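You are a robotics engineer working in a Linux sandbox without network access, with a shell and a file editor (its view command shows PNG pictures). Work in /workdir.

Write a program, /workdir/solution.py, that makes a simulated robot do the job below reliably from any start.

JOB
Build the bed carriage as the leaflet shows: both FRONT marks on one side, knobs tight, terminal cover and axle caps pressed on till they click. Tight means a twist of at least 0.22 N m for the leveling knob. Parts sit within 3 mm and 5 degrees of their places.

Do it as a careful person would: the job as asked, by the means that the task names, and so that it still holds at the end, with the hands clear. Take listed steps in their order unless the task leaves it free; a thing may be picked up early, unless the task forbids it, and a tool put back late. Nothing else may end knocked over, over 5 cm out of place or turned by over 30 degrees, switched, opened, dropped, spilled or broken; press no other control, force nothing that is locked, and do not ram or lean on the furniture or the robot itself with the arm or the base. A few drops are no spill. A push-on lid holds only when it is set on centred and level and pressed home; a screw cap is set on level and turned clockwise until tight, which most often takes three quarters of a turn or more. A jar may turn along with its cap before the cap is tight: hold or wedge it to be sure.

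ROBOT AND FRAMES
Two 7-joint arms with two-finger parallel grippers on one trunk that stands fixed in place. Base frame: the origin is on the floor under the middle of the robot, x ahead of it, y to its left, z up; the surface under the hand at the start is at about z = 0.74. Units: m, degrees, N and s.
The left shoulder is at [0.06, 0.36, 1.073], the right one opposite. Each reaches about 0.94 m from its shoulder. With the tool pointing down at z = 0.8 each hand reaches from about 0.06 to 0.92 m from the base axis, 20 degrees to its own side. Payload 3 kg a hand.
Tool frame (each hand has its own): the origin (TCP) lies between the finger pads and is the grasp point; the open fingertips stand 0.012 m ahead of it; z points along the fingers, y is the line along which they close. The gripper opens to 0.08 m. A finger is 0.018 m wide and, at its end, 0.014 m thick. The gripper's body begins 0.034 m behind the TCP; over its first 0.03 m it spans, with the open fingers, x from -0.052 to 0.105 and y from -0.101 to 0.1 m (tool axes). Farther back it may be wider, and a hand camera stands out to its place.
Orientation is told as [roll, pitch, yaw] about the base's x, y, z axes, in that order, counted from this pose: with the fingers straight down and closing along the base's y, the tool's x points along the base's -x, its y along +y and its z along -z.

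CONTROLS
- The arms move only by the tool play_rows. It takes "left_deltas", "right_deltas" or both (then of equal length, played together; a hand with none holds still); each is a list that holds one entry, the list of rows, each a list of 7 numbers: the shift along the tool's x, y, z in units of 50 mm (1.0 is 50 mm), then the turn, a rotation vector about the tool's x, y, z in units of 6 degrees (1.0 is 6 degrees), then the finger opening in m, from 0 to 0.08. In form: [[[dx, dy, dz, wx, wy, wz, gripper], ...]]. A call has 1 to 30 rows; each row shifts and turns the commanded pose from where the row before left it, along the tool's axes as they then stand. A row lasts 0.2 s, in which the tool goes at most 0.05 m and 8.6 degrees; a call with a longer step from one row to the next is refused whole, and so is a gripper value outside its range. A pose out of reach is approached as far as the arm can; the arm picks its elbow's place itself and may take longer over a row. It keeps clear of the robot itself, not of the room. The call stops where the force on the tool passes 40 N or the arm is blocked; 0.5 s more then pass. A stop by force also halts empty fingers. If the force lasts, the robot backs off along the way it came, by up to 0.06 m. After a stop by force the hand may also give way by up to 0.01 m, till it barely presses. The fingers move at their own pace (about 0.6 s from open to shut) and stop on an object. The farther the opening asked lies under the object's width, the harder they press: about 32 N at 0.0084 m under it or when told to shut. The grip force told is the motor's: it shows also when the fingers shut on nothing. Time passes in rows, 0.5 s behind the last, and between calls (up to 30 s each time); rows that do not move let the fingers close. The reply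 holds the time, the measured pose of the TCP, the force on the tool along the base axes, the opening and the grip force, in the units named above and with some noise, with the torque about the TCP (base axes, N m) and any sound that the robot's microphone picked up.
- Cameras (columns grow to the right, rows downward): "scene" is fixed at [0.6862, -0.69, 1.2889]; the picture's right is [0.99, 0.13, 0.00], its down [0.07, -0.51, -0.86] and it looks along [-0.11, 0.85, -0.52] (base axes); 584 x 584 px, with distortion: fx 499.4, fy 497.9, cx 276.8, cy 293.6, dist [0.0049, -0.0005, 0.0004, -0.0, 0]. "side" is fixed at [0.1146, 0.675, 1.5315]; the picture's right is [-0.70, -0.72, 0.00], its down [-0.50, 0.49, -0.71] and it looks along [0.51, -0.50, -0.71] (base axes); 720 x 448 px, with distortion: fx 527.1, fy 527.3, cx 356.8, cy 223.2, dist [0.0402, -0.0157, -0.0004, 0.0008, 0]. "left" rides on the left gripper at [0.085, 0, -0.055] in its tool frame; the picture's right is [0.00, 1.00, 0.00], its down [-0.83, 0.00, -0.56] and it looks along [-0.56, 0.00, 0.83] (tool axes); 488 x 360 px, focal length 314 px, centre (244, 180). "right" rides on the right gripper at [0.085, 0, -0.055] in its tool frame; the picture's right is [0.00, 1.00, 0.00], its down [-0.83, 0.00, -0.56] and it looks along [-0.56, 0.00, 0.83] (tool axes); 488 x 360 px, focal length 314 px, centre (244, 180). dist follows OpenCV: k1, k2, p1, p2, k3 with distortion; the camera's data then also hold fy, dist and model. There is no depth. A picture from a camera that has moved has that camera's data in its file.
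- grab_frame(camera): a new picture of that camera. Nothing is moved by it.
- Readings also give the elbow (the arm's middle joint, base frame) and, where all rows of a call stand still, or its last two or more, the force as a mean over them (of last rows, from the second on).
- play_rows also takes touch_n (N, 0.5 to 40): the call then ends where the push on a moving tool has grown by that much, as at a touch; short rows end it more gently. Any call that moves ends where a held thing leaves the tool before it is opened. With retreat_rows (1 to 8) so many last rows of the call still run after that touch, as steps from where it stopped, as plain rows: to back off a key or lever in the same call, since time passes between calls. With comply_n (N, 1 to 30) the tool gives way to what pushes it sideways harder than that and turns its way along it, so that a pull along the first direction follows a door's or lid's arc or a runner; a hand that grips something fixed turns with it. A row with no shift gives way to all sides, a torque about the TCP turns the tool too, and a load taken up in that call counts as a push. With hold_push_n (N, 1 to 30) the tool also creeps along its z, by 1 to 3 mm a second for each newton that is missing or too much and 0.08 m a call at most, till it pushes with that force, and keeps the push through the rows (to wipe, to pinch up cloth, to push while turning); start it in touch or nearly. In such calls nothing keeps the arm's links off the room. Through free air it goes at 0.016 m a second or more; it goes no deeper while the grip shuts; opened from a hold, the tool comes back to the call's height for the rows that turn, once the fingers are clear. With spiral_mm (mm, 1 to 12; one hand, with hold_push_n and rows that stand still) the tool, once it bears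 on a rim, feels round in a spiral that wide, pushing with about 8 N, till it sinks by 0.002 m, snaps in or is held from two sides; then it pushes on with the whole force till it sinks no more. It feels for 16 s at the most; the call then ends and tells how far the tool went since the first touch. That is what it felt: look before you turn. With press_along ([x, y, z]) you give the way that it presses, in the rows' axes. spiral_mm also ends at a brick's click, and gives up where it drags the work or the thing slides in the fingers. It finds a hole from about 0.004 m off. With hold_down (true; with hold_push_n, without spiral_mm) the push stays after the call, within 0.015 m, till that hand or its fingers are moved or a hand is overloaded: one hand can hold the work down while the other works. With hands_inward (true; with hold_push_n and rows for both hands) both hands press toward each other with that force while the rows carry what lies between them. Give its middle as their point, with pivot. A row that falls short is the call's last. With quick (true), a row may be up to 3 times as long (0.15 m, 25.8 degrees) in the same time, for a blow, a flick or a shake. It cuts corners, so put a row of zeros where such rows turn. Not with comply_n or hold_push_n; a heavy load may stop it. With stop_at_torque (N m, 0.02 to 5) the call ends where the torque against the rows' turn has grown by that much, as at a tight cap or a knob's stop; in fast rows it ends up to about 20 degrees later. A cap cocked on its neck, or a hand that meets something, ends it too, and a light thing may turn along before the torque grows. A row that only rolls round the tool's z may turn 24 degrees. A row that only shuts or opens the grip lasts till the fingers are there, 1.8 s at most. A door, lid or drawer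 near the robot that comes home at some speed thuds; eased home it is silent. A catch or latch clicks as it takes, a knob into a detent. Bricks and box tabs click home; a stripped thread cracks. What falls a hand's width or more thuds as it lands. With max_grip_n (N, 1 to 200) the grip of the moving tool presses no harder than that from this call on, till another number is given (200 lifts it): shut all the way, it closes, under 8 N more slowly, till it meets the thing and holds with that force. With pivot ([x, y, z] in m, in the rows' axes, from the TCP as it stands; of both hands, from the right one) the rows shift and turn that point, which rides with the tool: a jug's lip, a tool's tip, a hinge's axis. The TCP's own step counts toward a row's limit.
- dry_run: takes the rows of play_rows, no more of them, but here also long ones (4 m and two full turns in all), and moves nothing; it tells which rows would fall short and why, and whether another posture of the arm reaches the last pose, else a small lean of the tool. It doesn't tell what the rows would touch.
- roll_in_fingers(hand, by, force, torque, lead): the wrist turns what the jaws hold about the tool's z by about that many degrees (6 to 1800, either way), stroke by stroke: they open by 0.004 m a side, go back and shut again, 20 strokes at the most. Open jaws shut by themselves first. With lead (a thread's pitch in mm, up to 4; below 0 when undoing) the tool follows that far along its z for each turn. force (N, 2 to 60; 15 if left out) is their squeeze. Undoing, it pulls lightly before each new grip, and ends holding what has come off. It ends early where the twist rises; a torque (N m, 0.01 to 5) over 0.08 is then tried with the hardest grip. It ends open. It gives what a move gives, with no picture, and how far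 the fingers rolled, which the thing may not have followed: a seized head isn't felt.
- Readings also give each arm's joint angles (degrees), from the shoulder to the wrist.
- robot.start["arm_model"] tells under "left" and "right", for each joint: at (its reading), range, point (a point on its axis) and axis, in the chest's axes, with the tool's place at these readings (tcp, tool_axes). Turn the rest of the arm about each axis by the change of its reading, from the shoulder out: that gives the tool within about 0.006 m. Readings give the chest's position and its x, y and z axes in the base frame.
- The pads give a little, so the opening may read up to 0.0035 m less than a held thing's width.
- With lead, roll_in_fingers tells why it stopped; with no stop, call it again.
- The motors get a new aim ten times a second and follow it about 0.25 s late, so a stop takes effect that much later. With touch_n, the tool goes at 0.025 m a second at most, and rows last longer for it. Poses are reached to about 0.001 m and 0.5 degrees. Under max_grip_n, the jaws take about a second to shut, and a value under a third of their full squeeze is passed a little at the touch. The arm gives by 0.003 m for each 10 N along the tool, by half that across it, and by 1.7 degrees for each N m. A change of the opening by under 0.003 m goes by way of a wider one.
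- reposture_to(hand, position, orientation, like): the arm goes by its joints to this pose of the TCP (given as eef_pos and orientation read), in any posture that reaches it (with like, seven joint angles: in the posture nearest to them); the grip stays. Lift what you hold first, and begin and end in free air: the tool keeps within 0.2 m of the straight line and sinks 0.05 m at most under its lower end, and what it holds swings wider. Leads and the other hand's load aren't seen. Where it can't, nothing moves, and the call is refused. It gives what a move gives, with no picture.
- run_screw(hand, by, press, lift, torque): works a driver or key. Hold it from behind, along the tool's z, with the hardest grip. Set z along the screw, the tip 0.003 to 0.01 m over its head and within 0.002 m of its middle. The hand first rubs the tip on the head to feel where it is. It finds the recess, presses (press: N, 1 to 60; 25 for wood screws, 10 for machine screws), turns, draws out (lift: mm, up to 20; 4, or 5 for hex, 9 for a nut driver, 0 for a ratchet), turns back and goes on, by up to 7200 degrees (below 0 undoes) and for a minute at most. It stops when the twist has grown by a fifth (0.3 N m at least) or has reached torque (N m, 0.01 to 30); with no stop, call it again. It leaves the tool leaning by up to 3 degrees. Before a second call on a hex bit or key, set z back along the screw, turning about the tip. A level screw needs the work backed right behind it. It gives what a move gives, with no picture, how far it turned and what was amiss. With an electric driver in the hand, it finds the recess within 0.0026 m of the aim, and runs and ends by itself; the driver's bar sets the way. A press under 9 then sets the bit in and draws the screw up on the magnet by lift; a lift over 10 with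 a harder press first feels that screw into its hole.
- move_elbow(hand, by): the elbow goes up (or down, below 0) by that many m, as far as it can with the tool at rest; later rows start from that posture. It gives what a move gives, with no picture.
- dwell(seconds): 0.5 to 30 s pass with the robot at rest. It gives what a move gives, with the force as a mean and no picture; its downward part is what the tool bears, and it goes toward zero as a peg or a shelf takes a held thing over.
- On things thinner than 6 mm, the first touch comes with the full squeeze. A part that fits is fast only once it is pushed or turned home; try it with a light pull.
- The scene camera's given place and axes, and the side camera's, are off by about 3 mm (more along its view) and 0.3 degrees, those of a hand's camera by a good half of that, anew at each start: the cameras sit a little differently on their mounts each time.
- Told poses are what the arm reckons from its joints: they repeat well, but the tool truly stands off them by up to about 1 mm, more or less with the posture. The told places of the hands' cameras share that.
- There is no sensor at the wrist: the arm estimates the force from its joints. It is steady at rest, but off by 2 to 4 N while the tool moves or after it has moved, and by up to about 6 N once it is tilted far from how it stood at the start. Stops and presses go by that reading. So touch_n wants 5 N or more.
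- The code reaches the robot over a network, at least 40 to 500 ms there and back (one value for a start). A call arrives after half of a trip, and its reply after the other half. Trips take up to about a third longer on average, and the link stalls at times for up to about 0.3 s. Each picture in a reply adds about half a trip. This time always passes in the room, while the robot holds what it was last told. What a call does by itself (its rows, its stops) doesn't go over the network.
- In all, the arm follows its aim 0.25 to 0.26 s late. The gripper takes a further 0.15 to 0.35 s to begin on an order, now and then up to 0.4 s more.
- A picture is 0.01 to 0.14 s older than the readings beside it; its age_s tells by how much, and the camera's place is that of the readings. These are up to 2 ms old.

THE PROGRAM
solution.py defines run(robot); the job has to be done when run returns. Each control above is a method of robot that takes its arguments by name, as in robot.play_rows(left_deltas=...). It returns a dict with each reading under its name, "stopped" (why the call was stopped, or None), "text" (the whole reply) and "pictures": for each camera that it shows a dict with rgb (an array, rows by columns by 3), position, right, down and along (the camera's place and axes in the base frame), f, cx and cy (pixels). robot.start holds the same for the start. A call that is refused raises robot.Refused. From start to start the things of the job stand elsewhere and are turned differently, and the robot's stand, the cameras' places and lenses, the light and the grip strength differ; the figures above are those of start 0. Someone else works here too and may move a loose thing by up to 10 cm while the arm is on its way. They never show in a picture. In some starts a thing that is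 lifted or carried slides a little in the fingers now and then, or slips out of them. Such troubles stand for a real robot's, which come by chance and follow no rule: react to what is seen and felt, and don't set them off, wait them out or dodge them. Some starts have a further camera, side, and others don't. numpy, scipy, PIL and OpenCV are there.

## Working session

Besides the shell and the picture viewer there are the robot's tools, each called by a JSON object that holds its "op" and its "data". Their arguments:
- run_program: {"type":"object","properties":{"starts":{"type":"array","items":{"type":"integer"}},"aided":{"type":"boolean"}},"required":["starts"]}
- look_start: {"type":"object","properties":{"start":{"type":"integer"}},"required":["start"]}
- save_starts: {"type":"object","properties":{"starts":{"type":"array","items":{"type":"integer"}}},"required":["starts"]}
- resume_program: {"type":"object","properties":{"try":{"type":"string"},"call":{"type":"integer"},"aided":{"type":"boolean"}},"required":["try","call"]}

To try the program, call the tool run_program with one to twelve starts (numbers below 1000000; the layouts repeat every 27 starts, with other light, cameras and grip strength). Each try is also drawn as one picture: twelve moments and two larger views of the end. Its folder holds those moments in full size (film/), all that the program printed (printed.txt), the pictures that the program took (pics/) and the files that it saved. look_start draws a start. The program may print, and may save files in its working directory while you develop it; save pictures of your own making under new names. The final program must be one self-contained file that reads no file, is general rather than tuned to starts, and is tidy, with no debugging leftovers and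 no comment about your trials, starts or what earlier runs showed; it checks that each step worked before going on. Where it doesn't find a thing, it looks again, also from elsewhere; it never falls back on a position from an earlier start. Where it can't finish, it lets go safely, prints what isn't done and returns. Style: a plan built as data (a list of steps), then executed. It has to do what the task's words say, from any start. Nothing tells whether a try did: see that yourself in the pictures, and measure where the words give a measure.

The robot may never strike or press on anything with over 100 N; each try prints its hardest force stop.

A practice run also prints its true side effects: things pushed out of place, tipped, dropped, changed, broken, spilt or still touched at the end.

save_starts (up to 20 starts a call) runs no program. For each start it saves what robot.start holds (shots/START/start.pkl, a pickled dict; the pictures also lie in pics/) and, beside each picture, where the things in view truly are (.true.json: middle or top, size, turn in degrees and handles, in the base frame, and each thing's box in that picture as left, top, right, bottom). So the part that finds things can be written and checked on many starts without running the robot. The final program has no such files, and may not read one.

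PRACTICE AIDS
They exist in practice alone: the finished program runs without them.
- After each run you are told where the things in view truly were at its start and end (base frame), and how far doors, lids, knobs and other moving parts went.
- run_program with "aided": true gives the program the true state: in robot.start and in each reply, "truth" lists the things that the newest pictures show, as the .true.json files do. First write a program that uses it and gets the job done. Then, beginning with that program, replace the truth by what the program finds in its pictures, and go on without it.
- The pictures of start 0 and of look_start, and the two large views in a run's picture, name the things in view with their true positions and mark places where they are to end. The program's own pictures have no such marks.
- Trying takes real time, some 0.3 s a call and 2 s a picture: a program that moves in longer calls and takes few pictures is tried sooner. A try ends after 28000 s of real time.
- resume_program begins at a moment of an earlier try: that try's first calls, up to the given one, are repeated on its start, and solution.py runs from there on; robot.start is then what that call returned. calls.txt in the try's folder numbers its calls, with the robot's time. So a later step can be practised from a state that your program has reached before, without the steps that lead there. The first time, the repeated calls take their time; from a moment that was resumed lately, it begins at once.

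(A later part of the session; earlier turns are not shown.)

```bash
cd /workdir && cat src/e_job.py; cat dev/hooks.py dev/drops2.py
```

```text
# ---------------------------------------------------------------- the job

class Builder:
    def __init__(self, robot):
        self.robot = robot
        self.hands = [Hand(robot, 'left'), Hand(robot, 'right')]
        self.hand = self.hands[0]
        self.bench = None

    # ---- getting about

    def park(self, hand):
        self.travel(hand, hand.rest, 0.08)
        if hand.wound > 15:
            hand.unwind()

    def use(self, hand):
        """Makes this the working hand, in a posture that it can work from; the other goes to its rest."""
        for other in self.hands:
            if other is not hand and not other.resting:
                self.park(other)
        if hand.wound > 50:
            self.park(hand)
        self.hand = hand
        return hand

    def travel(self, hand, goal, gap=None):
        """Goes up, across and down to a pose; where the straight way is not free, by a point nearer the robot."""
        height, boxes = CRUISE, gripper_boxes(0, 0.08)
        if hand.load and hand.load.kind is PLATE:
            height, boxes = CRUISE + 0.02, np.vstack([boxes, [[(-0.095, -0.001, -0.03), (0.095, 0.08, 0.03)]]])
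        start, end = (pose.at_height(max(pose.at[2], height)) for pose in (hand.aim, goal))
        obstacles = self.bench.tall_things() if self.bench else np.zeros((0, 3))
        routes = [[start, end]]
        for back in (0.05, 0.1, 0.16, 0.22):
            via = (start.at + end.at) / 2 - (back, 0, 0)
            routes.append([start, Pose(via, start.axes), Pose(via, end.axes), end])
        route = next((route for route in routes if all(
            hand.stretch(pose) < STRETCH + MM and room_around(pose, boxes, obstacles) > 5 * MM
            for pose in hand.path(route)[len(hand.path(route[:1])):])), routes[-1])
        pace = 0.03 if hand.load else 0.045
        hand.move(hand.rows(route[:1]) + hand.rows(route[1:], gap, pace) + hand.rows([goal], pace=0.025))

    def rise(self):
        self.travel(self.hand, self.hand.aim.at_height(max(self.hand.aim.at[2], CRUISE + 0.02)))

    def look(self):
        return self.hand.look(self.bench and self.bench.bed)

    def look_from(self, hand, eye, lean=10):
        """A picture with the hand's camera at this point, or as near to it as the arm gets."""
        axes = tool_axes(0, lean)
        pose = Pose(eye - axes @ CAMERA.at, axes)
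        while hand.stretch(pose) > STRETCH - 0.014:
            pose = pose.shifted((hand.shoulder - pose.at) * (0.01, 0.01, 0))
        self.travel(self.use(hand), pose, 0.08)
        return self.look()

    # ---- finding things

    def sweep(self, back=0.17, lean=10):
        """Pictures of the whole work area, in their order from left to right."""
        views = []
        for hand in sorted(self.hands, key=lambda hand: hand is not self.hand):
            views += [self.look_from(hand, self.bench.bed.at + (-back, y, 0.36), lean)
                      for y in ((0.12, 0.27, 0.42) if hand.sign > 0 else (-0.03, -0.18, -0.33))]
        return sorted(views, key=lambda view: -view.eye.at[1])

    def survey(self, _):
        """Finds the fixtures and the loose parts."""
        bed = spot_bed([View(picture, opening=0.08 if name in ('left', 'right') else None)
                        for name, picture in self.robot.start['pictures'].items()])
        for hand, x in product(self.hands, (0.4, 0.55)):
            bed = bed or spot_bed([self.look_from(hand, [x, 0.12 * hand.sign, TABLE + 0.42])])
        if bed is None:
            raise Setback('the bed was not found')
        self.bench = bench = Bench(bed)
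        for outlook in OUTLOOKS:
            views = self.sweep(*outlook)
            bed, share = fit_bed(views[1:-1], bench.bed, (8, 8, 0, 0, 0, 4))
            bench.leaflet = bench.leaflet or find_leaflet(views, bed.at)
            if share > 0.5 and bench.leaflet:
                break
        if share <= 0.5:
            raise Setback('the edges of the bed were not made out')
        bench.bed = lettered_side(views, bed, (0, 90, 180, 270),
                                  np.vstack([patch(-63, -57, y, y + 18, 0, 1) for y in (22, -40)]))
        bench.stand = find_stand(views, bench.bed.at)
        for thing in bench.take_stock(views):
            thing.known = True
        bench.ground = np.vstack([bench.bed(NEST)] + [thing.points() for thing in bench.loose if thing.known]
                                 + ([bench.stand(STAND)] if bench.stand else []))

    def inspect(self, thing):
        """Makes out how a small thing lies from close pictures; it is forgotten if they show no such part."""
        bench = self.bench
        bench.loose.remove(thing)
        views = []
        for hand, pose in plan_looks(bench, self.hands, thing):
            self.travel(self.use(hand), pose, 0.08)
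            views.append(self.look())
        others = [other for other in bench.parts(thing.kind) if other.known]
        patches = [[pixel for pixel in bench.patches(view, thing.kind)
                    if not any(view.covers(other.points(), pixel) for other in others)] for view in views]
        pose = make_out(views, patches, thing.kind, thing.middle)
        if pose:
            bench.loose.append(Thing(thing.kind, pose, distance=0.2, trusted=True))

    def known_parts(self, kind):
        """The loose parts of a kind, after a close look at all that may be a missing one."""
        while self.bench.doubtful(kind):
            self.inspect(self.bench.doubtful(kind)[0])
        return [thing for thing in self.bench.parts(kind) if thing.known]

    def locate_bed(self, view):
        """Corrects the bed's pose from close by, which also takes out the small errors of this arm."""
        pose, share = fit_bed([view], self.bench.bed, (2, 2, 0, 0, 0, 0.1), (9, 4, 2))
        if share > 0.4 and apart(pose.at, self.bench.bed.at) < 4 * MM:
            self.bench.bed = pose

    def is_seated(self, step, view):
        seat = self.bench.seat(step)
        if step.kind is PLATE:
            pose, share = fit_plate([view], seat, (3, 3, 2, 1, 1, 1), (9, 4, 2))
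            return share > 0.45 and np.linalg.norm(pose.at - seat.at) < 4.5 * MM
        return view.filling(step.kind, seat)[0] > 0.6

    # ---- handling

    def pick(self, transfer):
        """Looks at the thing from just above and takes it; returns False if it does not lie as was thought."""
        bench, hand, thing, kind = self.bench, self.use(transfer.hand), transfer.thing, transfer.thing.kind
        hold, extra = thing.pose.inverse() * transfer.start, 0.03 if kind is PLATE else 0
        self.travel(hand, transfer.start.at_height(max(CRUISE + extra, transfer.start.at[2] + 0.06)),
                    transfer.width + PLAY + extra / 10)
        view = self.look()
        hand.mishaps.append(transfer.start)
        if kind is PLATE or thing.trusted:
            thing.known, thing.trusted = bench.update(thing, view) or thing.trusted, False
        else:
            thing.known = thing in bench.notice(view)
        start, boxes = thing.pose * hold, gripper_boxes(transfer.width, transfer.width + PLAY)
        if not thing.known or room_around(start, boxes, bench.obstacles(but=thing)) < ROOM - MM:
            return False
        thing.known = False
        self.travel(hand, start.shifted((0.04 + extra / 3) * UP))
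        if hand.feel([start], 8, 5 * MM) and hand.pose.at[2] > start.at[2] + 1.5 * MM:
            raise Setback(f'the hand met something on its way to the {kind.name}')
        hand.shut(kind.squeeze if kind is PLATE else GENTLE)
        if not (transfer.width if transfer.tidy else kind.thickness) - 4 * MM < hand.opening < transfer.width + 1.5 * MM:
            raise Setback(f'the fingers did not shut on the {kind.name}')
        hand.mishaps.pop()
        bench.loose.remove(thing)
        held = hand.pose.inverse() * thing.pose
        hand.load = Thing(kind, held.shifted([0, -held(kind.middle)[1], 0]))
        hand.feel([hand.aim.shifted(bench.way_out(thing))], 8, 3 * MM)
        return True

    def set_down(self, end, known):
        """Lowers the held part until it stands, at about this pose of the tool, and lets go."""
        hand = self.hand
        self.travel(hand, end.shifted(0.04 * UP))
        hand.feel([end.shifted(-MM * UP)], 6, 2.5 * MM)
        self.bench.loose.append(Thing(hand.load.kind, hand.pose * hand.load.pose, known, distance=0.5))
        hand.let_go()
        self.rise()

    def rearrangement(self, step, moved):
        """A transfer that brings a part for this step nearer to being mounted, or None."""
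        bench, hands = self.bench, self.hands
        parts = self.known_parts(step.kind)
        transfer = next(filter(None, (plan_move(bench, hands, thing, bench.seat(step)) for thing in parts)), None)
        if transfer or moved is None:
            return transfer
        spots = [thing.middle for thing in parts] + [bench.seat(step).at]
        for thing in sorted(bench.loose, key=lambda thing: thing.kind is not PLATE):
            in_the_way = thing not in parts and any(apart(thing.middle, spot) < 0.07 for spot in spots)
            if thing.known and thing.kind not in moved and (in_the_way or thing.kind is PLATE is not step.kind):
                transfer = plan_move(bench, hands, thing)
                if transfer:
                    moved += [PLATE] if thing.kind is PLATE else []
                    return transfer
        return None

    def fetch(self, step):
        """Takes a part for this step. Where none can go straight to its seat, it looks about and rearranges things."""
        bench, outlooks, moved = self.bench, list(OUTLOOKS), None
        for _ in range(20):
            ready = [thing for thing in self.known_parts(step.kind) if thing.upright]
            direct = plan_transfer(bench, self.hands, ready, bench.seat(step))
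            transfer = direct or self.rearrangement(step, moved)
            if transfer is None:
                if not outlooks:
                    break
                bench.take_stock(self.sweep(*outlooks.pop(0)))
                moved = moved or []
            elif self.pick(transfer):
                if direct:
                    return transfer
                self.set_down(transfer.end, transfer.tidy)
        raise Setback(f'no {step.kind.name} was found that can be taken')

    def put_on(self, step, end):
        """Takes the held part over its seat, lines the two up, and feels it home."""
        hand, kind = self.hand, step.kind
        over = (kind.entry + 12) * MM * UP
        self.travel(hand, end.shifted(over))
        hand.shut(kind.squeeze)
        for spiral in (4, 7):
            view = self.look()
            self.locate_bed(view)
            if kind is PLATE:
                measure_slide(hand, view)
            seat = self.bench.seat(step)
            goal = Pose(seat.at, seat.axes if kind is PLATE else end.axes @ hand.load.pose.axes) * hand.load.pose.inverse()
            hand.heard_click = False
            hand.feel([goal.shifted(over - 3 * MM * UP), goal.shifted(-MM * UP)], 5, 2.5 * MM)
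            caught, height = False, np.inf
            while not hand.heard_click and hand.pose.at[2] < height - 4 * MM:
                height = hand.pose.at[2]
                if not kind.clicks and height < goal.at[2] + 2 * MM:
                    return
                caught = hand.search(10, spiral)
            if hand.heard_click or caught and not kind.clicks and hand.pose.at[2] < goal.at[2] + 8 * MM:
                return
            if hand.feel([hand.aim.shifted(6 * MM * UP)], 8, 1.5 * MM) and kind.clicks:
                return
            hand.move(hand.rows([goal.shifted(over)], pace=0.01))
        raise Setback(f'the {kind.name} did not go on')

    # ---- the steps

    def bring_in(self, step):
        """Moves to a free place each part of a kind that the carriage, once built, would leave no room to take."""
        bench, seat = self.bench, self.bench.seat(next(later for later in MOUNTINGS if later.kind is step.kind))
        for _ in range(8):
            plans = (plan_move(bench, self.hands, thing, seat) for thing in self.known_parts(step.kind)
                     if not (thing.upright and plan_transfer(bench.finished(), self.hands, [thing], thing.pose)))
            transfer = next(filter(None, plans), None)
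            if transfer is None:
                return
            if self.pick(transfer):
                self.set_down(transfer.end, transfer.tidy)

    def mount(self, step):
        self.put_on(step, self.fetch(step).end)
        self.hand.let_go()
        self.rise()
        view = self.look()
        self.locate_bed(view)
        if not self.is_seated(step, view):
            raise Setback(f'the {step.kind.name} is not seen in its place')
        self.bench.mounted[step.seat] = Thing(step.kind, self.bench.seat(step))

    def tighten(self, step):
        """Runs a knob down its stud stroke by stroke, until it is so tight that the pads slip on it."""
        knob = self.bench.mounted[step.seat]
        home, obstacles = self.bench.seat(step).shifted(-THREAD * UP), self.bench.obstacles(but=knob)
        hand, start, sweep = max(((hand, *plan_strokes(hand, home.at, obstacles)) for hand in self.hands),
                                 key=lambda plan: min(plan[2], 60) + (plan[0] is self.hand))
        if sweep < 30:
            raise Setback('no hand has room to turn the knob')
        wide, leaning = KNOB.size[0] * MM + PLAY, start.axes[2, 2] > -0.999
        axis, rate = (-UP @ start.axes, 16) if leaning else (UP, 24)

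        def rolls(degrees, gap):
            count = int(np.ceil(abs(degrees) / rate))
            return [[0, 0, 0, *axis * degrees / count / 6, gap]] * count

        def grip():
            hand.move(hand.rows([start], wide))
            hand.shut(KNOB.squeeze)
            if abs(hand.opening - KNOB.size[0] * MM) > 4 * MM:
                raise Setback('the fingers did not shut on the knob')

        def stroke():
            """Grips, turns, opens and turns back; returns whether the turn met a torque."""
            grip()
            stopped = hand.play(rolls(sweep, 0) + [[0] * 6 + [wide]] + rolls(-sweep, wide),
                                stop_at_torque=0.3, quick=bool(leaning))
            if stopped:
                hand.let_go(wide)
            return stopped

        def holds_fast():
            """Whether the knob is seen to stand still while the fingers turn by one and a half flutes."""
            grip()
            before = flutes(self.look(), home)
            hand.play(hand.rows([Pose(start.at, turn('z', -27) @ start.axes)]))
            change = flutes(self.look(), home) * np.conj(before)
            hand.let_go(wide)
            return change.real > max(0.5 * abs(change), 3e-5)

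        self.travel(self.use(hand), start, wide)
        for turned in range(sweep, 2 * RUN_DOWN, sweep):
            if (stroke() or turned > RUN_DOWN) and holds_fast():
                knob.pose = home
                self.rise()
                return
        raise Setback('the knob did not get tight')

    def recover(self):
        """Gets the working hand empty and clear."""
        hand, bench = self.hand, self.bench
        hand.aim = hand.pose
        try:
            if hand.load:
                self.rise()
                thing = Thing(hand.load.kind, hand.pose * hand.load.pose)
                ends = [place.turned(yaw) * Pose(axes=thing.pose.axes) * hand.load.pose.inverse()
                        for place in bench.free_places(thing, bench.bed.at - (0.15, 0, 0)) for yaw in (0, 180)]
                end, _ = best_stance(hand, ends, hand.opening, bench.obstacles())
                self.set_down(end or hand.aim.at_height(TABLE + 0.02), known=False)
        finally:
            hand.let_go()
        self.rise()

    def carry_out(self, step):
        for attempt in range(6):
            try:
                if attempt:
                    self.recover()
                if attempt and step.kind:
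                    self.bench.take_stock(self.sweep())
                return getattr(self, step.action)(step)
            except (Setback, self.robot.Refused) as setback:
                print(f'{step}: {setback}')
        raise Setback(f'it could not {step}')

    def withdraw(self):
        """Lets go of what is still held and takes both hands clear."""
        for hand in sorted(self.hands, key=lambda hand: hand is not self.hand):
            try:
                if hand.gap == 0:
                    self.recover()
                self.travel(hand, hand.rest, 0.08)
            except (Setback, self.robot.Refused) as setback:
                print(f'the {hand.side} hand did not get back to its rest: {setback}')


def measure_slide(hand, view):
    """Notes where the held plate has got to, if it has slid in the fingers."""
    expected = hand.pose * hand.load.pose
    pose, share = fit_plate([view], expected, (5, 0.3, 2, 0.3, 0.7, 0.3), (14, 8, 4, 2))
    if share > 0.4 and apart(pose.at, expected.at) > 2 * MM:
        hand.load.pose = hand.pose.inverse() * expected.shifted((pose.at - expected.at) * (1, 1, 0))


def run(robot):
    builder, todo = Builder(robot), list(PLAN)
    try:
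        while todo:
            builder.carry_out(todo[0])
            print(f'done: {todo.pop(0)}')
    except (Setback, robot.Refused) as setback:
        print(f'stopped, because {setback}; not done: ' + '; '.join(map(str, todo)))
    builder.withdraw()

# ================= development hooks (not part of the final program)
import pickle as _pk, time as _time, traceback as _tb
np.set_printoptions(precision=1, suppress=True, linewidth=220)
_S = {'t': 0, 'n': 0, 'truth': {}, 'call': 0}
_print = print
def _log(*a):
    with open('log.txt', 'a') as f: _print(f"[{_S['t']:.0f} c{_S['call']}]", *a, file=f)
def print(*a, **k): _log(*(a if a[0].startswith('done') else ('SETBACK', *a)))
def _truth(kind, at):
    T = [t for t in _S.get('last', []) if t['name'] == kind.name]
    if not T: return None
    return min(T, key=lambda t: np.linalg.norm(np.array(t['centre']) - at))
def _err(kind, pose):
    c = pose([0, 0, 0.0145 if kind is PLATE else kind.solid[:, 2].max() / 2]); t = _truth(kind, c)
    return '' if t is None else f"err {(c - t['centre']) * 1e3} tilt {t['tilt']} yaw {t['yaw']} foot {t['foot_top_z'][0]}"
class _Robot:
    def __init__(s, r): s.r, s.start, s.Refused = r, r.start, r.Refused
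    def __getattr__(s, n):
        f = getattr(s.r, n)
        def g(**k):
            r = f(**k); _S['call'] += 1; _S['t'] = r.get('t', _S['t'])
            if n == 'grab_frame':
                _S['last'] = r.get('truth', []); _S['reply'] = r
                for t in _S['last']:
                    if not any(u['name'] == t['name'] and np.linalg.norm(np.array(u['centre']) - t['centre']) < .004 for u in _S['truth'].values()):
                        _S['truth'][len(_S['truth'])] = t
                        if _S['call'] > 16 and t['foot_top_z'][0] < .752 or 15 < t['tilt'] < 170: _log('   TRUTH new', t['name'], t['centre'], 'tilt', t['tilt'])
            elif n == 'play_rows':
                h = 'left' if 'left_deltas' in k else 'right'
                x = [l for l in r['text'].split('\n') if not l.startswith(('t:', 'left_', 'right_', 'chest', 'left joints', 'right joints', 'stops so'))]
                x = [l.replace("the force on the tool changed by as much as was asked; the commanded pose now lies on the row's line, as far along as the tool got", 'TOUCH').replace('the commanded pose is now the measured one', 'SYNC').replace('stopped in ', '').replace(f' ({h} hand)', '').replace(f'the {h} tool went since the first touch', 'went').replace('it sank and bears again, or is held from two sides', 'SANK') for l in x]
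                o = {a: b for a, b in k.items() if a in ('touch_n', 'hold_push_n', 'stop_at_torque')}
                q = r[h + '_joint angles']
                if max(abs(q[0]), abs(q[2])) > 75 and _S['t'] > _S.get('qt', 0) + 25: _S['qt'] = _S['t']; _log('   JOINTS', h, q, np.array(r[h + '_eef_pos']) * 1e3, r[h + '_orientation'], r[h + '_elbow'])
                if x or (o and 'stop_at_torque' not in o): _log('    ', h[0], len(k[h + '_deltas'][0]), o, np.array(r[h + '_eef_pos']) * 1e3, r[h + '_orientation'], 'F', r[h + '_ft_force'], *(['T', r[h + '_ft_torque']] if 'stop_at_torque' in o else []), 'o', r[h + '_opening'], x or '')
            return r
        return g
def _wrap(cls, name, after=None, before=None):
    f = getattr(cls, name)
    def g(*a, **k):
        b = before and before(*a, **k); r = f(*a, **k)
        if after: after(r, b, *a, **k)
        return r
    setattr(cls, name, g)
def _yaw(p): return round(float(np.degrees(np.arctan2(p.axes[1, 0], p.axes[0, 0]))), 2)
def _tilt(p): return round(float(angle(p.axes[:, 2], UP)))
def _looked(v, b, h, *a):
    ld = h.load and (h.load.kind.name, h.load.pose.at, h.load.pose.axes)
    _pk.dump(dict(pictures=_S['reply']['pictures'], truth=_S['last'], mount=h.mount, gain=h.gain, opening=h.opening, pose=(h.pose.at, h.pose.axes), load=ld), open(f"v{_S['call']:03d}.pkl", 'wb'))
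_wrap(Hand, 'look', _looked)
def _moved(r, b, h, rows):
    e = (h.pose.at - h.aim.at) * 1e3; a = np.degrees(Rotation.from_matrix(h.pose.axes.T @ h.aim.axes).magnitude())
    if np.linalg.norm(e) > 1.8 or a > 1.2 or _S['call'] - b > (len(rows) + 29) // 30: _log('   OFF AIM', _S['call'] - b, h.side, e, round(a, 1), h.aim.at * 1e3, h.angles(h.aim), round(h.stretch(h.aim), 3))
_wrap(Hand, 'move', _moved, lambda h, rows: _S['call'])
def _stock(r, b, B, v):
    _log('stock', ' | '.join(f"{k.name.split()[1]} " + ' '.join(f"({t.pose.at[0]*1e3:.0f},{t.pose.at[1]*1e3:.0f}{'' if t.known else '!'})" for t in B.parts(k) if t in r or t.known) + f" +{sum(t not in r and not t.known for t in B.parts(k))}?" for k in (PLATE,) + SMALL_KINDS if B.wanted(k)).replace(' +0?', ''))
_wrap(Bench, 'take_stock', _stock)
def _bench(r, b, s, _):
    B = s.bench
    _log('bed', B.bed.at * 1e3, _yaw(B.bed), 'stand', B.stand and ((B.stand.at - B.bed.at) * 1e3, _yaw(B.stand)), 'leaflet', B.leaflet and ((B.leaflet.at - B.bed.at) * 1e3, _yaw(B.leaflet)), 'mounts', [h.mount * 1e3 for h in s.hands])
_wrap(Builder, 'survey', _bench)
def _picked(r, b, s, t):
    h = t.hand
    _log('  picked' if r else '  NOT PICKED', t.thing.kind.name, h.side, '' if t.tidy else 'UNTIDY', f'lean {h.angles(t.start)[1]:.0f}>{h.angles(t.end)[1]:.0f} yaw {h.angles(t.start)[2]:.0f}>{h.angles(t.end)[2]:.0f} cost {t.cost:.1f}', 'held', h.load and h.load.middle * 1e3, t.thing.pose.at * 1e3, _err(t.thing.kind, t.thing.pose), 'o', h.opening, t.thing.known)
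_wrap(Builder, 'pick', _picked)
def _inspected(r, b, s, t):
    n = [x for x in s.bench.loose if x not in b]
    _log('  INSPECTED', t.kind.name, t.middle * 1e3, '->', *([n[0].middle * 1e3, 'tilt', _tilt(n[0].pose), _err(t.kind, n[0].pose)] if n else ['nothing', _err(t.kind, t.pose)]))
_wrap(Builder, 'inspect', _inspected, lambda s, t: list(s.bench.loose))
_wrap(Builder, 'set_down', lambda r, b, s, end, known: _log('  SET DOWN', s.bench.loose[-1].kind.name, s.bench.loose[-1].middle * 1e3, 'tilt', _tilt(s.bench.loose[-1].pose)))
_fit0 = fit
def fit(*a, **k):
    r = _fit0(*a, **k); _S['share'] = round(float(r[1]), 2); _S['fit'] = r[0]; return r
_wrap(Builder, 'locate_bed', lambda r, b, s, v: _log('  bed local', s.bench.bed.at * 1e3, _yaw(s.bench.bed), _S['share'], s.hand.load and 'load ' + _err(s.hand.load.kind, s.hand.pose * s.hand.load.pose) or ''))
_ms0 = measure_slide
def measure_slide(h, v):
    b = h.pose * h.load.pose; _ms0(h, v); _log('  plate in hand', (_S['fit'].at - b.at) * 1e3, _S['share'])
_wrap(Builder, 'is_seated', lambda r, b, s, step, v: _log('  seated', r, _S['share'] if step.kind is PLATE else np.array(v.filling(step.kind, s.bench.seat(step))) * 100, _err(step.kind, s.bench.seat(step))))
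_wrap(Builder, 'put_on', lambda r, b, s, step, t: _log('  on at', ((s.hand.pose * s.hand.load.pose).at - s.bench.seat(step).at) * 1e3, 'click', s.hand.heard_click))
_fl0 = flutes
def flutes(v, k):
    c = _fl0(v, k); t = _truth(KNOB, k(KNOB.middle))
    _log('  flutes', round(abs(c), 3), 'at', round(np.degrees(-np.angle(c)) / 20, 1), 'fit', (_S['fit'].at - k(KNOB.middle)) * 1e3, *(['true', round(wrap(20 * (t['yaw'] - _yaw(k))) / 20, 1), t['yaw'], t['foot_top_z']] if t else []))
    return c
_run0 = run
def run(robot):
    t0 = _time.time()
    try: _run0(_Robot(robot))
    except Exception: _log(_tb.format_exc()); _print('CRASH')
    _log('wall', round(_time.time() - t0))
_wrap(Hand, 'unwind', lambda r, b, h: _log('  UNWOUND', h.side, b[0], '->', h.joints, round(_S['t'] - b[1], 1)), lambda h: (h.joints, _S['t']))

# ---- dev: on near beds no tightening, but parts are let fall on the way
_tr0, _ti0, _pk0 = Builder.travel, Builder.tighten, Builder.pick
_rng = np.random.default_rng()
def _easy(s): return s.bench is not None and s.bench.bed.at[0] < EASY
EASY = 0.69
def _pick(s, t):
    r = _pk0(s, t); _S['drop'] = r and _easy(s) and _rng.random() < (0.25 if t.thing.kind is not PLATE else 0.25) and _S.get('drops', 0) < 7; return r
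def _travel(s, hand, goal, gap=None):
    if hand.load and _S.get('drop'):
        _S['drop'] = False; _S['drops'] = _S.get('drops', 0) + 1
        h = CRUISE + 0.02 * (hand.load.kind is PLATE)
        P = hand.path([hand.aim.at_height(h), goal.at_height(max(h, goal.at[2]))]); k = _rng.integers(2, max(3, len(P) - 1)); kind = hand.load.kind
        a = hand.rows(P[:k]); hand.load = None
        hand.move(a + hand.rows(P[k:k + 2], hand.opening + 0.012))
        raise Setback(f'LET FALL {kind.name} at {P[k - 1].at * 1e3}')
    return _tr0(s, hand, goal, gap)
Builder.pick, Builder.travel = _pick, _travel
Builder.tighten = lambda s, step: None if _easy(s) else _ti0(s, step)
_mt0 = Builder.mount
def _mount(s, step):
    if step.kind is not CAP or not _easy(s): return _mt0(s, step)
    B = s.bench
    for at in ((_rng.uniform(-40, 40), _rng.uniform(40, 65)), (_rng.uniform(-40, 40), -_rng.uniform(40, 65)), (-58, _rng.uniform(-25, 25))):
        t = s.fetch(step); _S['drop'] = False; h = s.hand
        s.travel(h, Pose(B.bed([at[0] * MM, at[1] * MM, 0]), h.aim.axes).at_height(0.825 if at[0] > -50 else 0.815)); h.let_go(); s.rise()
        _log('CAP LET FALL', at)
    _log('SWEEP'); s.sweep()
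    for at in ((0, 54, 0), (0, -54, 0)):
        _log('LOOKS', at)
        for h, p in plan_looks(B, s.hands, Thing(CAP, B.bed * Pose(MM * np.array(at)))):
            s.travel(s.use(h), p, 0.08); s.look()
    # unwinding test
    h = s.use(s.hands[0]); s.travel(h, Pose([0.45, 0.42, 1.0], DOWN)); h.read(s.robot.move_elbow(hand='left', by=-0.03)); h.aim = h.pose; _log('LOW', h.joints)
    s.travel(h, Pose([0.7, 0.3, 0.95], DOWN)); _log('FAR', h.joints); s.park(h)
    raise KeyError('end of experiment')
Builder.mount = _mount
```

{"op": "run_program", "data": {"starts": [39,43,36,42,47,41,44,46,49,50], "aided": true}}

```text
start 39: the program ran to its end; ended at 1214 s after 647 calls; force stops 1, the hardest at 40 N; side effects: none; picture: runs/018_start39/film.png
truly, at the start (base frame, m): silicone spacer middle [0.662, 0.165, 0.749], turned 142.0 degrees; silicone spacer middle [0.664, 0.236, 0.749], turned 118.0 degrees; silicone spacer middle [0.79, 0.378, 0.749], turned -138.0 degrees; silicone spacer middle [0.673, 0.309, 0.749], turned 119.0 degrees; carriage plate middle [0.808, 0.242, 0.772], turned 110.0 degrees; guide wheel middle [0.648, -0.033, 0.745], turned -124.0 degrees; guide wheel middle [0.626, -0.126, 0.745], turned -176.0 degrees; guide wheel middle [0.754, -0.178, 0.745], turned 37.0 degrees; terminal cover middle [0.673, 0.055, 0.747], turned -151.0 degrees; leveling knob middle [0.701, -0.128, 0.747], turned -95.0 degrees; leveling knob middle [0.785, -0.311, 0.747], turned -27.0 degrees; leveling knob middle [0.695, -0.202, 0.747], turned -70.0 degrees; leveling knob middle [0.762, -0.233, 0.747], turned -96.0 degrees; axle cap middle [0.862, -0.155, 0.747], turned -65.0 degrees; axle cap middle [0.872, -0.194, 0.747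], turned -81.0 degrees; axle cap middle [0.811, -0.192, 0.747], turned 141.0 degrees
truly, at the end (base frame, m): silicone spacer middle [0.872, 0.077, 0.762], turned -29.0 degrees; silicone spacer middle [0.872, -0.058, 0.762], turned 117.0 degrees; silicone spacer middle [0.748, -0.058, 0.762], turned -164.0 degrees; silicone spacer middle [0.748, 0.078, 0.762], turned 89.0 degrees; carriage plate middle [0.81, 0.011, 0.785], turned -90.0 degrees; guide wheel middle [0.811, -0.01, 0.786], turned -124.0 degrees; guide wheel middle [0.837, 0.03, 0.786], turned -163.0 degrees; guide wheel middle [0.784, 0.031, 0.786], turned 37.0 degrees; terminal cover middle [0.879, 0.01, 0.76], turned -91.0 degrees; leveling knob middle [0.872, 0.078, 0.783], turned -172.0 degrees; leveling knob middle [0.872, -0.058, 0.783], turned -48.0 degrees; leveling knob middle [0.748, -0.058, 0.783], turned -94.0 degrees; leveling knob middle [0.748, 0.078, 0.783], turned -158.0 degrees; axle cap middle [0.81, -0.009, 0.798], turned -50.0 degrees; axle cap middle [0.783, 0.031, 0.798], turned -66.0 degrees; axle cap middle [0.837, 0.031, 0.798], turned -114.0 degrees

start 43: the program ran to its end; ended at 985 s after 467 calls; force stops 0; side effects: none; picture: runs/018_start43/film.png
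truly, at the start (base frame, m): silicone spacer middle [0.607, -0.016, 0.749], turned -46.0 degrees; silicone spacer middle [0.629, 0.035, 0.749], turned -151.0 degrees; silicone spacer middle [0.579, 0.048, 0.749], turned -118.0 degrees; silicone spacer middle [0.776, 0.501, 0.749], turned -47.0 degrees; carriage plate middle [0.691, 0.355, 0.768], turned 159.0 degrees; guide wheel middle [0.584, -0.102, 0.745], turned 180.0 degrees; guide wheel middle [0.841, -0.393, 0.745], turned -93.0 degrees; guide wheel middle [0.781, -0.134, 0.745], turned -98.0 degrees; terminal cover middle [0.7, 0.152, 0.747], turned -179.0 degrees; leveling knob middle [0.643, -0.172, 0.747], turned -97.0 degrees; leveling knob middle [0.619, -0.289, 0.747], turned -80.0 degrees; leveling knob middle [0.701, -0.16, 0.747], turned -89.0 degrees; leveling knob middle [0.763, -0.277, 0.747], turned -73.0 degrees; axle cap middle [0.891, -0.079, 0.747], turned -81.0 degrees; axle cap middle [0.859, -0.15, 0.747], turned -71.0 degrees; axle cap middle [0.824, -0.241, 0.747], turned -88.0 degrees
truly, at the end (base frame, m): silicone spacer middle [0.821, -0.059, 0.762], turned -61.0 degrees; silicone spacer middle [0.822, 0.078, 0.762], turned -151.0 degrees; silicone spacer middle [0.697, -0.058, 0.762], turned -118.0 degrees; silicone spacer middle [0.698, 0.078, 0.762], turned -78.0 degrees; carriage plate middle [0.76, 0.009, 0.785], turned -90.0 degrees; guide wheel middle [0.787, 0.029, 0.786], turned -166.0 degrees; guide wheel middle [0.733, 0.03, 0.786], turned -93.0 degrees; guide wheel middle [0.76, -0.01, 0.786], turned -113.0 degrees; terminal cover middle [0.829, 0.01, 0.76], turned 90.0 degrees; leveling knob middle [0.822, 0.078, 0.783], turned -128.0 degrees; leveling knob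 middle [0.698, 0.078, 0.783], turned -109.0 degrees; leveling knob middle [0.821, -0.058, 0.783], turned -131.0 degrees; leveling knob middle [0.697, -0.058, 0.783], turned -106.0 degrees; axle cap middle [0.787, 0.029, 0.798], turned 99.0 degrees; axle cap middle [0.733, 0.029, 0.798], turned -27.0 degrees; axle cap middle [0.76, -0.011, 0.798], turned -119.0 degrees

start 36: the program ran to its end; ended at 1165 s after 597 calls; force stops 0; side effects: none; picture: runs/018_start36/film.png
truly, at the start (base frame, m): silicone spacer middle [0.797, 0.102, 0.749], turned -133.0 degrees; silicone spacer middle [0.604, 0.043, 0.749], turned -147.0 degrees; silicone spacer middle [0.65, 0.165, 0.749], turned 141.0 degrees; silicone spacer middle [0.643, 0.018, 0.749], turned -148.0 degrees; carriage plate middle [0.746, 0.301, 0.769], turned -59.0 degrees; guide wheel middle [0.859, -0.402, 0.745], turned -58.0 degrees; guide wheel middle [0.613, -0.064, 0.745], turned -57.0 degrees; guide wheel middle [0.595, -0.361, 0.745], turned 32.0 degrees; terminal cover middle [0.716, 0.113, 0.747], turned 176.0 degrees; leveling knob middle [0.602, -0.138, 0.747], turned -92.0 degrees; leveling knob middle [0.641, -0.271, 0.747], turned -75.0 degrees; leveling knob middle [0.717, -0.215, 0.747], turned -75.0 degrees; leveling knob middle [0.76, -0.287, 0.747], turned -109.0 degrees; axle cap middle [0.904, -0.194, 0.747], turned -180.0 degrees; axle cap middle [0.863, -0.228, 0.747], turned -96.0 degrees; axle cap middle [0.893, -0.302, 0.747], turned -93.0 degrees
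truly, at the end (base frame, m): silicone spacer middle [0.821, 0.027, 0.762], turned -148.0 degrees; silicone spacer middle [0.822, -0.108, 0.762], turned -162.0 degrees; silicone spacer middle [0.698, 0.028, 0.762], turned 125.0 degrees; silicone spacer middle [0.698, -0.109, 0.762], turned -133.0 degrees; carriage plate middle [0.76, -0.04, 0.785], turned -90.0 degrees; guide wheel middle [0.733, -0.02, 0.786], turned -27.0 degrees; guide wheel middle [0.787, -0.02, 0.786], turned -57.0 degrees; guide wheel middle [0.76, -0.06, 0.786], turned 63.0 degrees; terminal cover middle [0.829, -0.04, 0.76], turned -90.0 degrees; leveling knob middle [0.821, 0.028, 0.783], turned -105.0 degrees; leveling knob middle [0.697, 0.028, 0.783], turned -99.0 degrees; leveling knob middle [0.698, -0.108, 0.783], turned -119.0 degrees; leveling knob middle [0.822, -0.108, 0.783], turned -135.0 degrees; axle cap middle [0.733, -0.02, 0.798], turned 105.0 degrees; axle cap middle [0.787, -0.02, 0.798], turned -96.0 degrees; axle cap middle [0.76, -0.06, 0.798], turned -62.0 degrees

start 42: the program ran to its end; ended at 1312 s after 686 calls; force stops 0; side effects: none; picture: runs/018_start42/film.png
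truly, at the start (base frame, m): silicone spacer middle [0.65, -0.073, 0.749], turned -81.0 degrees; silicone spacer middle [0.699, 0.433, 0.749], turned 144.0 degrees; silicone spacer middle [0.633, 0.266, 0.749], turned 144.0 degrees; silicone spacer middle [0.81, 0.43, 0.749], turned 129.0 degrees; carriage plate middle [0.742, 0.284, 0.772], turned -106.0 degrees; guide wheel middle [0.672, -0.269, 0.745], turned -180.0 degrees; guide wheel middle [0.6, 0.111, 0.745], turned -151.0 degrees; guide wheel middle [0.782, -0.109, 0.745], turned 153.0 degrees; terminal cover middle [0.687, 0.214, 0.747], turned 69.0 degrees; leveling knob middle [0.6, -0.032, 0.747], turned -99.0 degrees; leveling knob middle [0.64, -0.139, 0.747], turned -110.0 degrees; leveling knob middle [0.718, -0.124, 0.747], turned -95.0 degrees; leveling knob middle [0.774, -0.246, 0.747], turned -122.0 degrees; axle cap middle [0.779, -0.069, 0.747], turned -84.0 degrees; axle cap middle [0.834, -0.094, 0.747], turned -147.0 degrees; axle cap middle [0.825, -0.141, 0.747], turned -59.0 degrees
truly, at the end (base frame, m): silicone spacer middle [0.821, -0.008, 0.762], turned -95.0 degrees; silicone spacer middle [0.821, 0.128, 0.762], turned 114.0 degrees; silicone spacer middle [0.698, -0.007, 0.762], turned 123.0 degrees; silicone spacer middle [0.697, 0.129, 0.762], turned 120.0 degrees; carriage plate middle [0.759, 0.06, 0.785], turned -90.0 degrees; guide wheel middle [0.759, 0.041, 0.786], turned -149.0 degrees; guide wheel middle [0.786, 0.081, 0.786], turned -121.0 degrees; guide wheel middle [0.732, 0.081, 0.786], turned 132.0 degrees; terminal cover middle [0.829, 0.06, 0.76], turned 90.0 degrees; leveling knob middle [0.698, 0.128, 0.783], turned 84.0 degrees; leveling knob middle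 [0.822, 0.128, 0.783], turned -130.0 degrees; leveling knob middle [0.822, -0.008, 0.783], turned -108.0 degrees; leveling knob middle [0.698, -0.008, 0.783], turned -153.0 degrees; axle cap middle [0.759, 0.04, 0.798], turned -144.0 degrees; axle cap middle [0.732, 0.08, 0.798], turned -147.0 degrees; axle cap middle [0.786, 0.08, 0.798], turned -45.0 degrees

start 47: the program ran to its end; ended at 563 s after 387 calls; force stops 0; side effects: none; picture: runs/018_start47/film.png
truly, at the start (base frame, m): silicone spacer middle [0.617, 0.269, 0.749], turned 164.0 degrees; silicone spacer middle [0.656, 0.39, 0.749], turned 85.0 degrees; silicone spacer middle [0.63, 0.445, 0.749], turned 150.0 degrees; silicone spacer middle [0.839, 0.17, 0.749], turned 173.0 degrees; carriage plate middle [0.721, 0.51, 0.754], turned 167.0 degrees; guide wheel middle [0.716, -0.296, 0.745], turned -71.0 degrees; guide wheel middle [0.581, -0.108, 0.745], turned -134.0 degrees; guide wheel middle [0.796, -0.287, 0.745], turned 102.0 degrees; terminal cover middle [0.627, -0.024, 0.747], turned 9.0 degrees; leveling knob middle [0.65, -0.129, 0.747], turned -83.0 degrees; leveling knob middle [0.631, -0.294, 0.747], turned -82.0 degrees; leveling knob middle [0.784, -0.224, 0.747], turned -98.0 degrees; leveling knob middle [0.704, -0.213, 0.747], turned 66.0 degrees; axle cap middle [0.837, -0.14, 0.747], turned -119.0 degrees; axle cap middle [0.74, -0.141, 0.747], turned -110.0 degrees; axle cap middle [0.804, -0.177, 0.747], turned -112.0 degrees
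truly, at the end (base frame, m): silicone spacer middle [0.822, -0.058, 0.762], turned -30.0 degrees; silicone spacer middle [0.698, -0.057, 0.762], turned 55.0 degrees; silicone spacer middle [0.698, 0.078, 0.762], turned 121.0 degrees; silicone spacer middle [0.822, 0.078, 0.762], turned 173.0 degrees; carriage plate middle [0.721, 0.51, 0.754], turned 167.0 degrees; guide wheel middle [0.716, -0.296, 0.745], turned -71.0 degrees; guide wheel middle [0.581, -0.108, 0.745], turned -134.0 degrees; guide wheel middle [0.796, -0.287, 0.745], turned 102.0 degrees; terminal cover middle [0.829, 0.01, 0.76], turned 90.0 degrees; leveling knob middle [0.65, -0.129, 0.747], turned -83.0 degrees; leveling knob middle [0.631, -0.294, 0.747], turned -82.0 degrees; leveling knob middle [0.784, -0.224, 0.747], turned -98.0 degrees; leveling knob middle [0.704, -0.213, 0.747], turned 66.0 degrees; axle cap middle [0.837, -0.14, 0.747], turned -119.0 degrees; axle cap middle [0.74, -0.141, 0.747], turned -110.0 degrees; axle cap middle [0.804, -0.177, 0.747], turned -112.0 degrees

start 41: the program ran to its end; ended at 925 s after 442 calls; force stops 0; side effects: none; picture: runs/018_start41/film.png
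truly, at the start (base frame, m): silicone spacer middle [0.555, 0.504, 0.749], turned 81.0 degrees; silicone spacer middle [0.464, 0.194, 0.749], turned -33.0 degrees; silicone spacer middle [0.516, 0.602, 0.749], turned 102.0 degrees; silicone spacer middle [0.691, 0.501, 0.749], turned -53.0 degrees; carriage plate middle [0.646, 0.406, 0.772], turned -38.0 degrees; guide wheel middle [0.668, 0.267, 0.745], turned 12.0 degrees; guide wheel middle [0.753, -0.104, 0.745], turned -82.0 degrees; guide wheel middle [0.636, -0.211, 0.745], turned 59.0 degrees; terminal cover middle [0.457, 0.094, 0.747], turned 157.0 degrees; leveling knob middle [0.454, -0.064, 0.747], turned -77.0 degrees; leveling knob middle [0.528, -0.2, 0.747], turned -97.0 degrees; leveling knob middle [0.539, -0.053, 0.747], turned -123.0 degrees; leveling knob middle [0.56, -0.118, 0.747], turned -91.0 degrees; axle cap middle [0.783, -0.011, 0.747], turned -100.0 degrees; axle cap middle [0.683, -0.118, 0.747], turned -104.0 degrees; axle cap middle [0.806, -0.163, 0.747], turned -121.0 degrees
truly, at the end (base frame, m): silicone spacer middle [0.597, 0.414, 0.752], turned 156.0 degrees; silicone spacer middle [0.548, 0.041, 0.762], turned -33.0 degrees; silicone spacer middle [0.672, 0.178, 0.762], turned 56.0 degrees; silicone spacer middle [0.672, 0.042, 0.762], turned -129.0 degrees; carriage plate middle [0.646, 0.406, 0.772], turned -38.0 degrees; guide wheel middle [0.668, 0.267, 0.745], turned 12.0 degrees; guide wheel middle [0.753, -0.104, 0.745], turned -82.0 degrees; guide wheel middle [0.636, -0.211, 0.745], turned 59.0 degrees; terminal cover middle [0.679, 0.11, 0.76], turned 90.0 degrees; leveling knob middle [0.454, -0.064, 0.747], turned -77.0 degrees; leveling knob middle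 [0.528, -0.2, 0.747], turned -97.0 degrees; leveling knob middle [0.539, -0.053, 0.747], turned -123.0 degrees; leveling knob middle [0.56, -0.118, 0.747], turned -91.0 degrees; axle cap middle [0.783, -0.011, 0.747], turned -100.0 degrees; axle cap middle [0.683, -0.118, 0.747], turned -104.0 degrees; axle cap middle [0.806, -0.163, 0.747], turned -121.0 degrees

start 44: the program ran to its end; ended at 628 s after 376 calls; force stops 0; side effects: none; picture: runs/018_start44/film.png
truly, at the start (base frame, m): silicone spacer middle [0.616, 0.601, 0.749], turned 72.0 degrees; silicone spacer middle [0.508, 0.247, 0.749], turned -85.0 degrees; silicone spacer middle [0.487, 0.366, 0.749], turned -54.0 degrees; silicone spacer middle [0.507, 0.164, 0.749], turned -82.0 degrees; carriage plate middle [0.711, 0.368, 0.77], turned 91.0 degrees; guide wheel middle [0.768, -0.036, 0.745], turned 1.0 degrees; guide wheel middle [0.804, 0.083, 0.745], turned 58.0 degrees; guide wheel middle [0.527, 0.082, 0.745], turned 106.0 degrees; terminal cover middle [0.539, 0.365, 0.747], turned 67.0 degrees; leveling knob middle [0.533, -0.04, 0.747], turned -74.0 degrees; leveling knob middle [0.664, -0.084, 0.747], turned -89.0 degrees; leveling knob middle [0.597, -0.083, 0.747], turned -95.0 degrees; leveling knob middle [0.512, -0.148, 0.747], turned -87.0 degrees; axle cap middle [0.61, -0.038, 0.747], turned -122.0 degrees; axle cap middle [0.808, -0.122, 0.747], turned -58.0 degrees; axle cap middle [0.726, -0.065, 0.747], turned -124.0 degrees
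truly, at the end (base frame, m): silicone spacer middle [0.599, 0.042, 0.762], turned 28.0 degrees; silicone spacer middle [0.723, 0.042, 0.762], turned -108.0 degrees; silicone spacer middle [0.599, 0.179, 0.762], turned -63.0 degrees; silicone spacer middle [0.723, 0.179, 0.762], turned -81.0 degrees; carriage plate middle [0.661, 0.11, 0.785], turned -90.0 degrees; guide wheel middle [0.661, 0.09, 0.786], turned 38.0 degrees; guide wheel middle [0.635, 0.13, 0.786], turned 74.0 degrees; guide wheel middle [0.689, 0.13, 0.786], turned 62.0 degrees; terminal cover middle [0.73, 0.11, 0.76], turned 89.0 degrees; leveling knob middle [0.599, 0.178, 0.788], turned -14.0 degrees; leveling knob middle [0.723, 0.178, 0.788], turned -59.0 degrees; leveling knob middle [0.723, 0.042, 0.788], turned -78.0 degrees; leveling knob middle [0.599, 0.042, 0.788], turned -72.0 degrees; axle cap middle [0.668, 0.173, 0.76], turned -122.0 degrees; axle cap middle [0.604, 0.098, 0.783], turned -58.0 degrees; axle cap middle [0.682, 0.061, 0.76], turned -124.0 degrees
CRASH

start 46: the program ran to its end; ended at 843 s after 458 calls; force stops 0; side effects: none; picture: runs/018_start46/film.png
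truly, at the start (base frame, m): silicone spacer middle [0.565, 0.122, 0.749], turned 76.0 degrees; silicone spacer middle [0.65, 0.36, 0.749], turned -137.0 degrees; silicone spacer middle [0.74, 0.06, 0.749], turned -18.0 degrees; silicone spacer middle [0.631, 0.412, 0.749], turned 169.0 degrees; carriage plate middle [0.658, 0.321, 0.772], turned 73.0 degrees; guide wheel middle [0.702, -0.16, 0.745], turned 23.0 degrees; guide wheel middle [0.647, -0.177, 0.745], turned -88.0 degrees; guide wheel middle [0.747, -0.239, 0.745], turned 28.0 degrees; terminal cover middle [0.489, 0.114, 0.747], turned -96.0 degrees; leveling knob middle [0.468, -0.155, 0.747], turned -64.0 degrees; leveling knob middle [0.497, -0.255, 0.747], turned -77.0 degrees; leveling knob middle [0.595, -0.231, 0.747], turned -114.0 degrees; leveling knob middle [0.603, -0.34, 0.747], turned -82.0 degrees; axle cap middle [0.653, -0.238, 0.747], turned -94.0 degrees; axle cap middle [0.702, -0.269, 0.747], turned -125.0 degrees; axle cap middle [0.665, -0.371, 0.747], turned -98.0 degrees
truly, at the end (base frame, m): silicone spacer middle [0.672, 0.028, 0.762], turned 60.0 degrees; silicone spacer middle [0.548, 0.028, 0.762], turned -179.0 degrees; silicone spacer middle [0.671, -0.108, 0.762], turned -34.0 degrees; silicone spacer middle [0.547, -0.108, 0.762], turned 125.0 degrees; carriage plate middle [0.61, -0.04, 0.785], turned -90.0 degrees; guide wheel middle [0.61, -0.06, 0.786], turned -37.0 degrees; guide wheel middle [0.583, -0.02, 0.786], turned -75.0 degrees; guide wheel middle [0.637, -0.02, 0.786], turned 74.0 degrees; terminal cover middle [0.679, -0.04, 0.761], turned -90.0 degrees; leveling knob middle [0.548, -0.108, 0.788], turned -65.0 degrees; leveling knob middle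 [0.548, 0.028, 0.788], turned -63.0 degrees; leveling knob middle [0.672, 0.028, 0.788], turned -99.0 degrees; leveling knob middle [0.672, -0.108, 0.788], turned -52.0 degrees; axle cap middle [0.643, 0.011, 0.76], turned -94.0 degrees; axle cap middle [0.591, -0.089, 0.76], turned -125.0 degrees; axle cap middle [0.55, -0.018, 0.783], turned -98.0 degrees
CRASH

start 49: the program ran to its end; ended at 559 s after 406 calls; force stops 0; side effects: bc knob1 on the floor; picture: runs/018_start49/film.png
truly, at the start (base frame, m): silicone spacer middle [0.519, 0.104, 0.749], turned 8.0 degrees; silicone spacer middle [0.515, 0.424, 0.749], turned 96.0 degrees; silicone spacer middle [0.45, 0.168, 0.749], turned 177.0 degrees; silicone spacer middle [0.441, 0.427, 0.749], turned -34.0 degrees; carriage plate middle [0.577, 0.35, 0.765], turned -62.0 degrees; guide wheel middle [0.768, -0.226, 0.745], turned -151.0 degrees; guide wheel middle [0.778, -0.157, 0.745], turned 13.0 degrees; guide wheel middle [0.771, -0.296, 0.745], turned 135.0 degrees; terminal cover middle [0.476, 0.066, 0.747], turned 90.0 degrees; leveling knob middle [0.472, -0.134, 0.747], turned -91.0 degrees; leveling knob middle [0.483, -0.25, 0.747], turned -75.0 degrees; leveling knob middle [0.609, -0.239, 0.747], turned -94.0 degrees; leveling knob middle [0.584, -0.345, 0.747], turned -114.0 degrees; axle cap middle [0.654, -0.232, 0.747], turned -101.0 degrees; axle cap middle [0.544, -0.184, 0.747], turned -161.0 degrees; axle cap middle [0.756, -0.357, 0.747], turned -77.0 degrees
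truly, at the end (base frame, m): silicone spacer middle [0.672, 0.028, 0.762], turned -7.0 degrees; silicone spacer middle [0.549, -0.107, 0.762], turned 52.0 degrees; silicone spacer middle [0.672, -0.107, 0.762], turned 163.0 degrees; silicone spacer middle [0.548, 0.029, 0.762], turned -90.0 degrees; carriage plate middle [0.61, -0.039, 0.785], turned -90.0 degrees; guide wheel middle [0.768, -0.226, 0.745], turned -151.0 degrees; guide wheel middle [0.778, -0.157, 0.745], turned 13.0 degrees; guide wheel middle [0.771, -0.296, 0.745], turned 135.0 degrees; terminal cover middle [0.679, -0.04, 0.76], turned 90.0 degrees; leveling knob middle [0.672, 0.028, 0.788], turned -76.0 degrees; leveling knob middle [1.105, -1.504, 0.018], turned 82.0 degrees; leveling knob middle [0.672, -0.108, 0.788], turned -94.0 degrees; leveling knob middle [0.548, -0.108, 0.788], turned -84.0 degrees; axle cap middle [0.654, -0.232, 0.747], turned -101.0 degrees; axle cap middle [0.544, -0.184, 0.747], turned -161.0 degrees; axle cap middle [0.756, -0.357, 0.747], turned -77.0 degrees

start 50: the program ran to its end; ended at 863 s after 417 calls; force stops 0; side effects: none; picture: runs/018_start50/film.png
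truly, at the start (base frame, m): silicone spacer middle [0.545, 0.467, 0.749], turned -173.0 degrees; silicone spacer middle [0.467, 0.056, 0.749], turned -133.0 degrees; silicone spacer middle [0.536, 0.517, 0.749], turned -53.0 degrees; silicone spacer middle [0.478, 0.286, 0.749], turned 105.0 degrees; carriage plate middle [0.555, 0.267, 0.772], turned -134.0 degrees; guide wheel middle [0.77, 0.052, 0.745], turned -153.0 degrees; guide wheel middle [0.75, -0.074, 0.745], turned 154.0 degrees; guide wheel middle [0.737, -0.23, 0.745], turned -26.0 degrees; terminal cover middle [0.504, 0.219, 0.747], turned -1.0 degrees; leveling knob middle [0.496, -0.112, 0.747], turned -125.0 degrees; leveling knob middle [0.478, -0.239, 0.747], turned -65.0 degrees; leveling knob middle [0.602, -0.138, 0.747], turned -114.0 degrees; leveling knob middle [0.609, -0.203, 0.747], turned -113.0 degrees; axle cap middle [0.733, -0.129, 0.747], turned -91.0 degrees; axle cap middle [0.693, -0.154, 0.747], turned -62.0 degrees; axle cap middle [0.672, -0.217, 0.747], turned -86.0 degrees
truly, at the end (base frame, m): silicone spacer middle [0.673, -0.008, 0.762], turned 142.0 degrees; silicone spacer middle [0.673, 0.128, 0.762], turned -114.0 degrees; silicone spacer middle [0.549, -0.008, 0.762], turned -100.0 degrees; silicone spacer middle [0.549, 0.128, 0.762], turned -161.0 degrees; carriage plate middle [0.611, 0.061, 0.785], turned -90.0 degrees; guide wheel middle [0.585, 0.081, 0.786], turned 166.0 degrees; guide wheel middle [0.638, 0.081, 0.786], turned 166.0 degrees; guide wheel middle [0.611, 0.041, 0.786], turned -14.0 degrees; terminal cover middle [0.68, 0.06, 0.76], turned -90.0 degrees; leveling knob middle [0.672, -0.008, 0.788], turned -110.0 degrees; leveling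 knob middle [0.548, -0.008, 0.788], turned -35.0 degrees; leveling knob middle [0.673, 0.128, 0.788], turned -84.0 degrees; leveling knob middle [0.549, 0.128, 0.788], turned -83.0 degrees; axle cap middle [0.614, 0.106, 0.76], turned -91.0 degrees; axle cap middle [0.622, 0.017, 0.76], turned -62.0 degrees; axle cap middle [0.555, 0.048, 0.783], turned -86.0 degrees
CRASH
```

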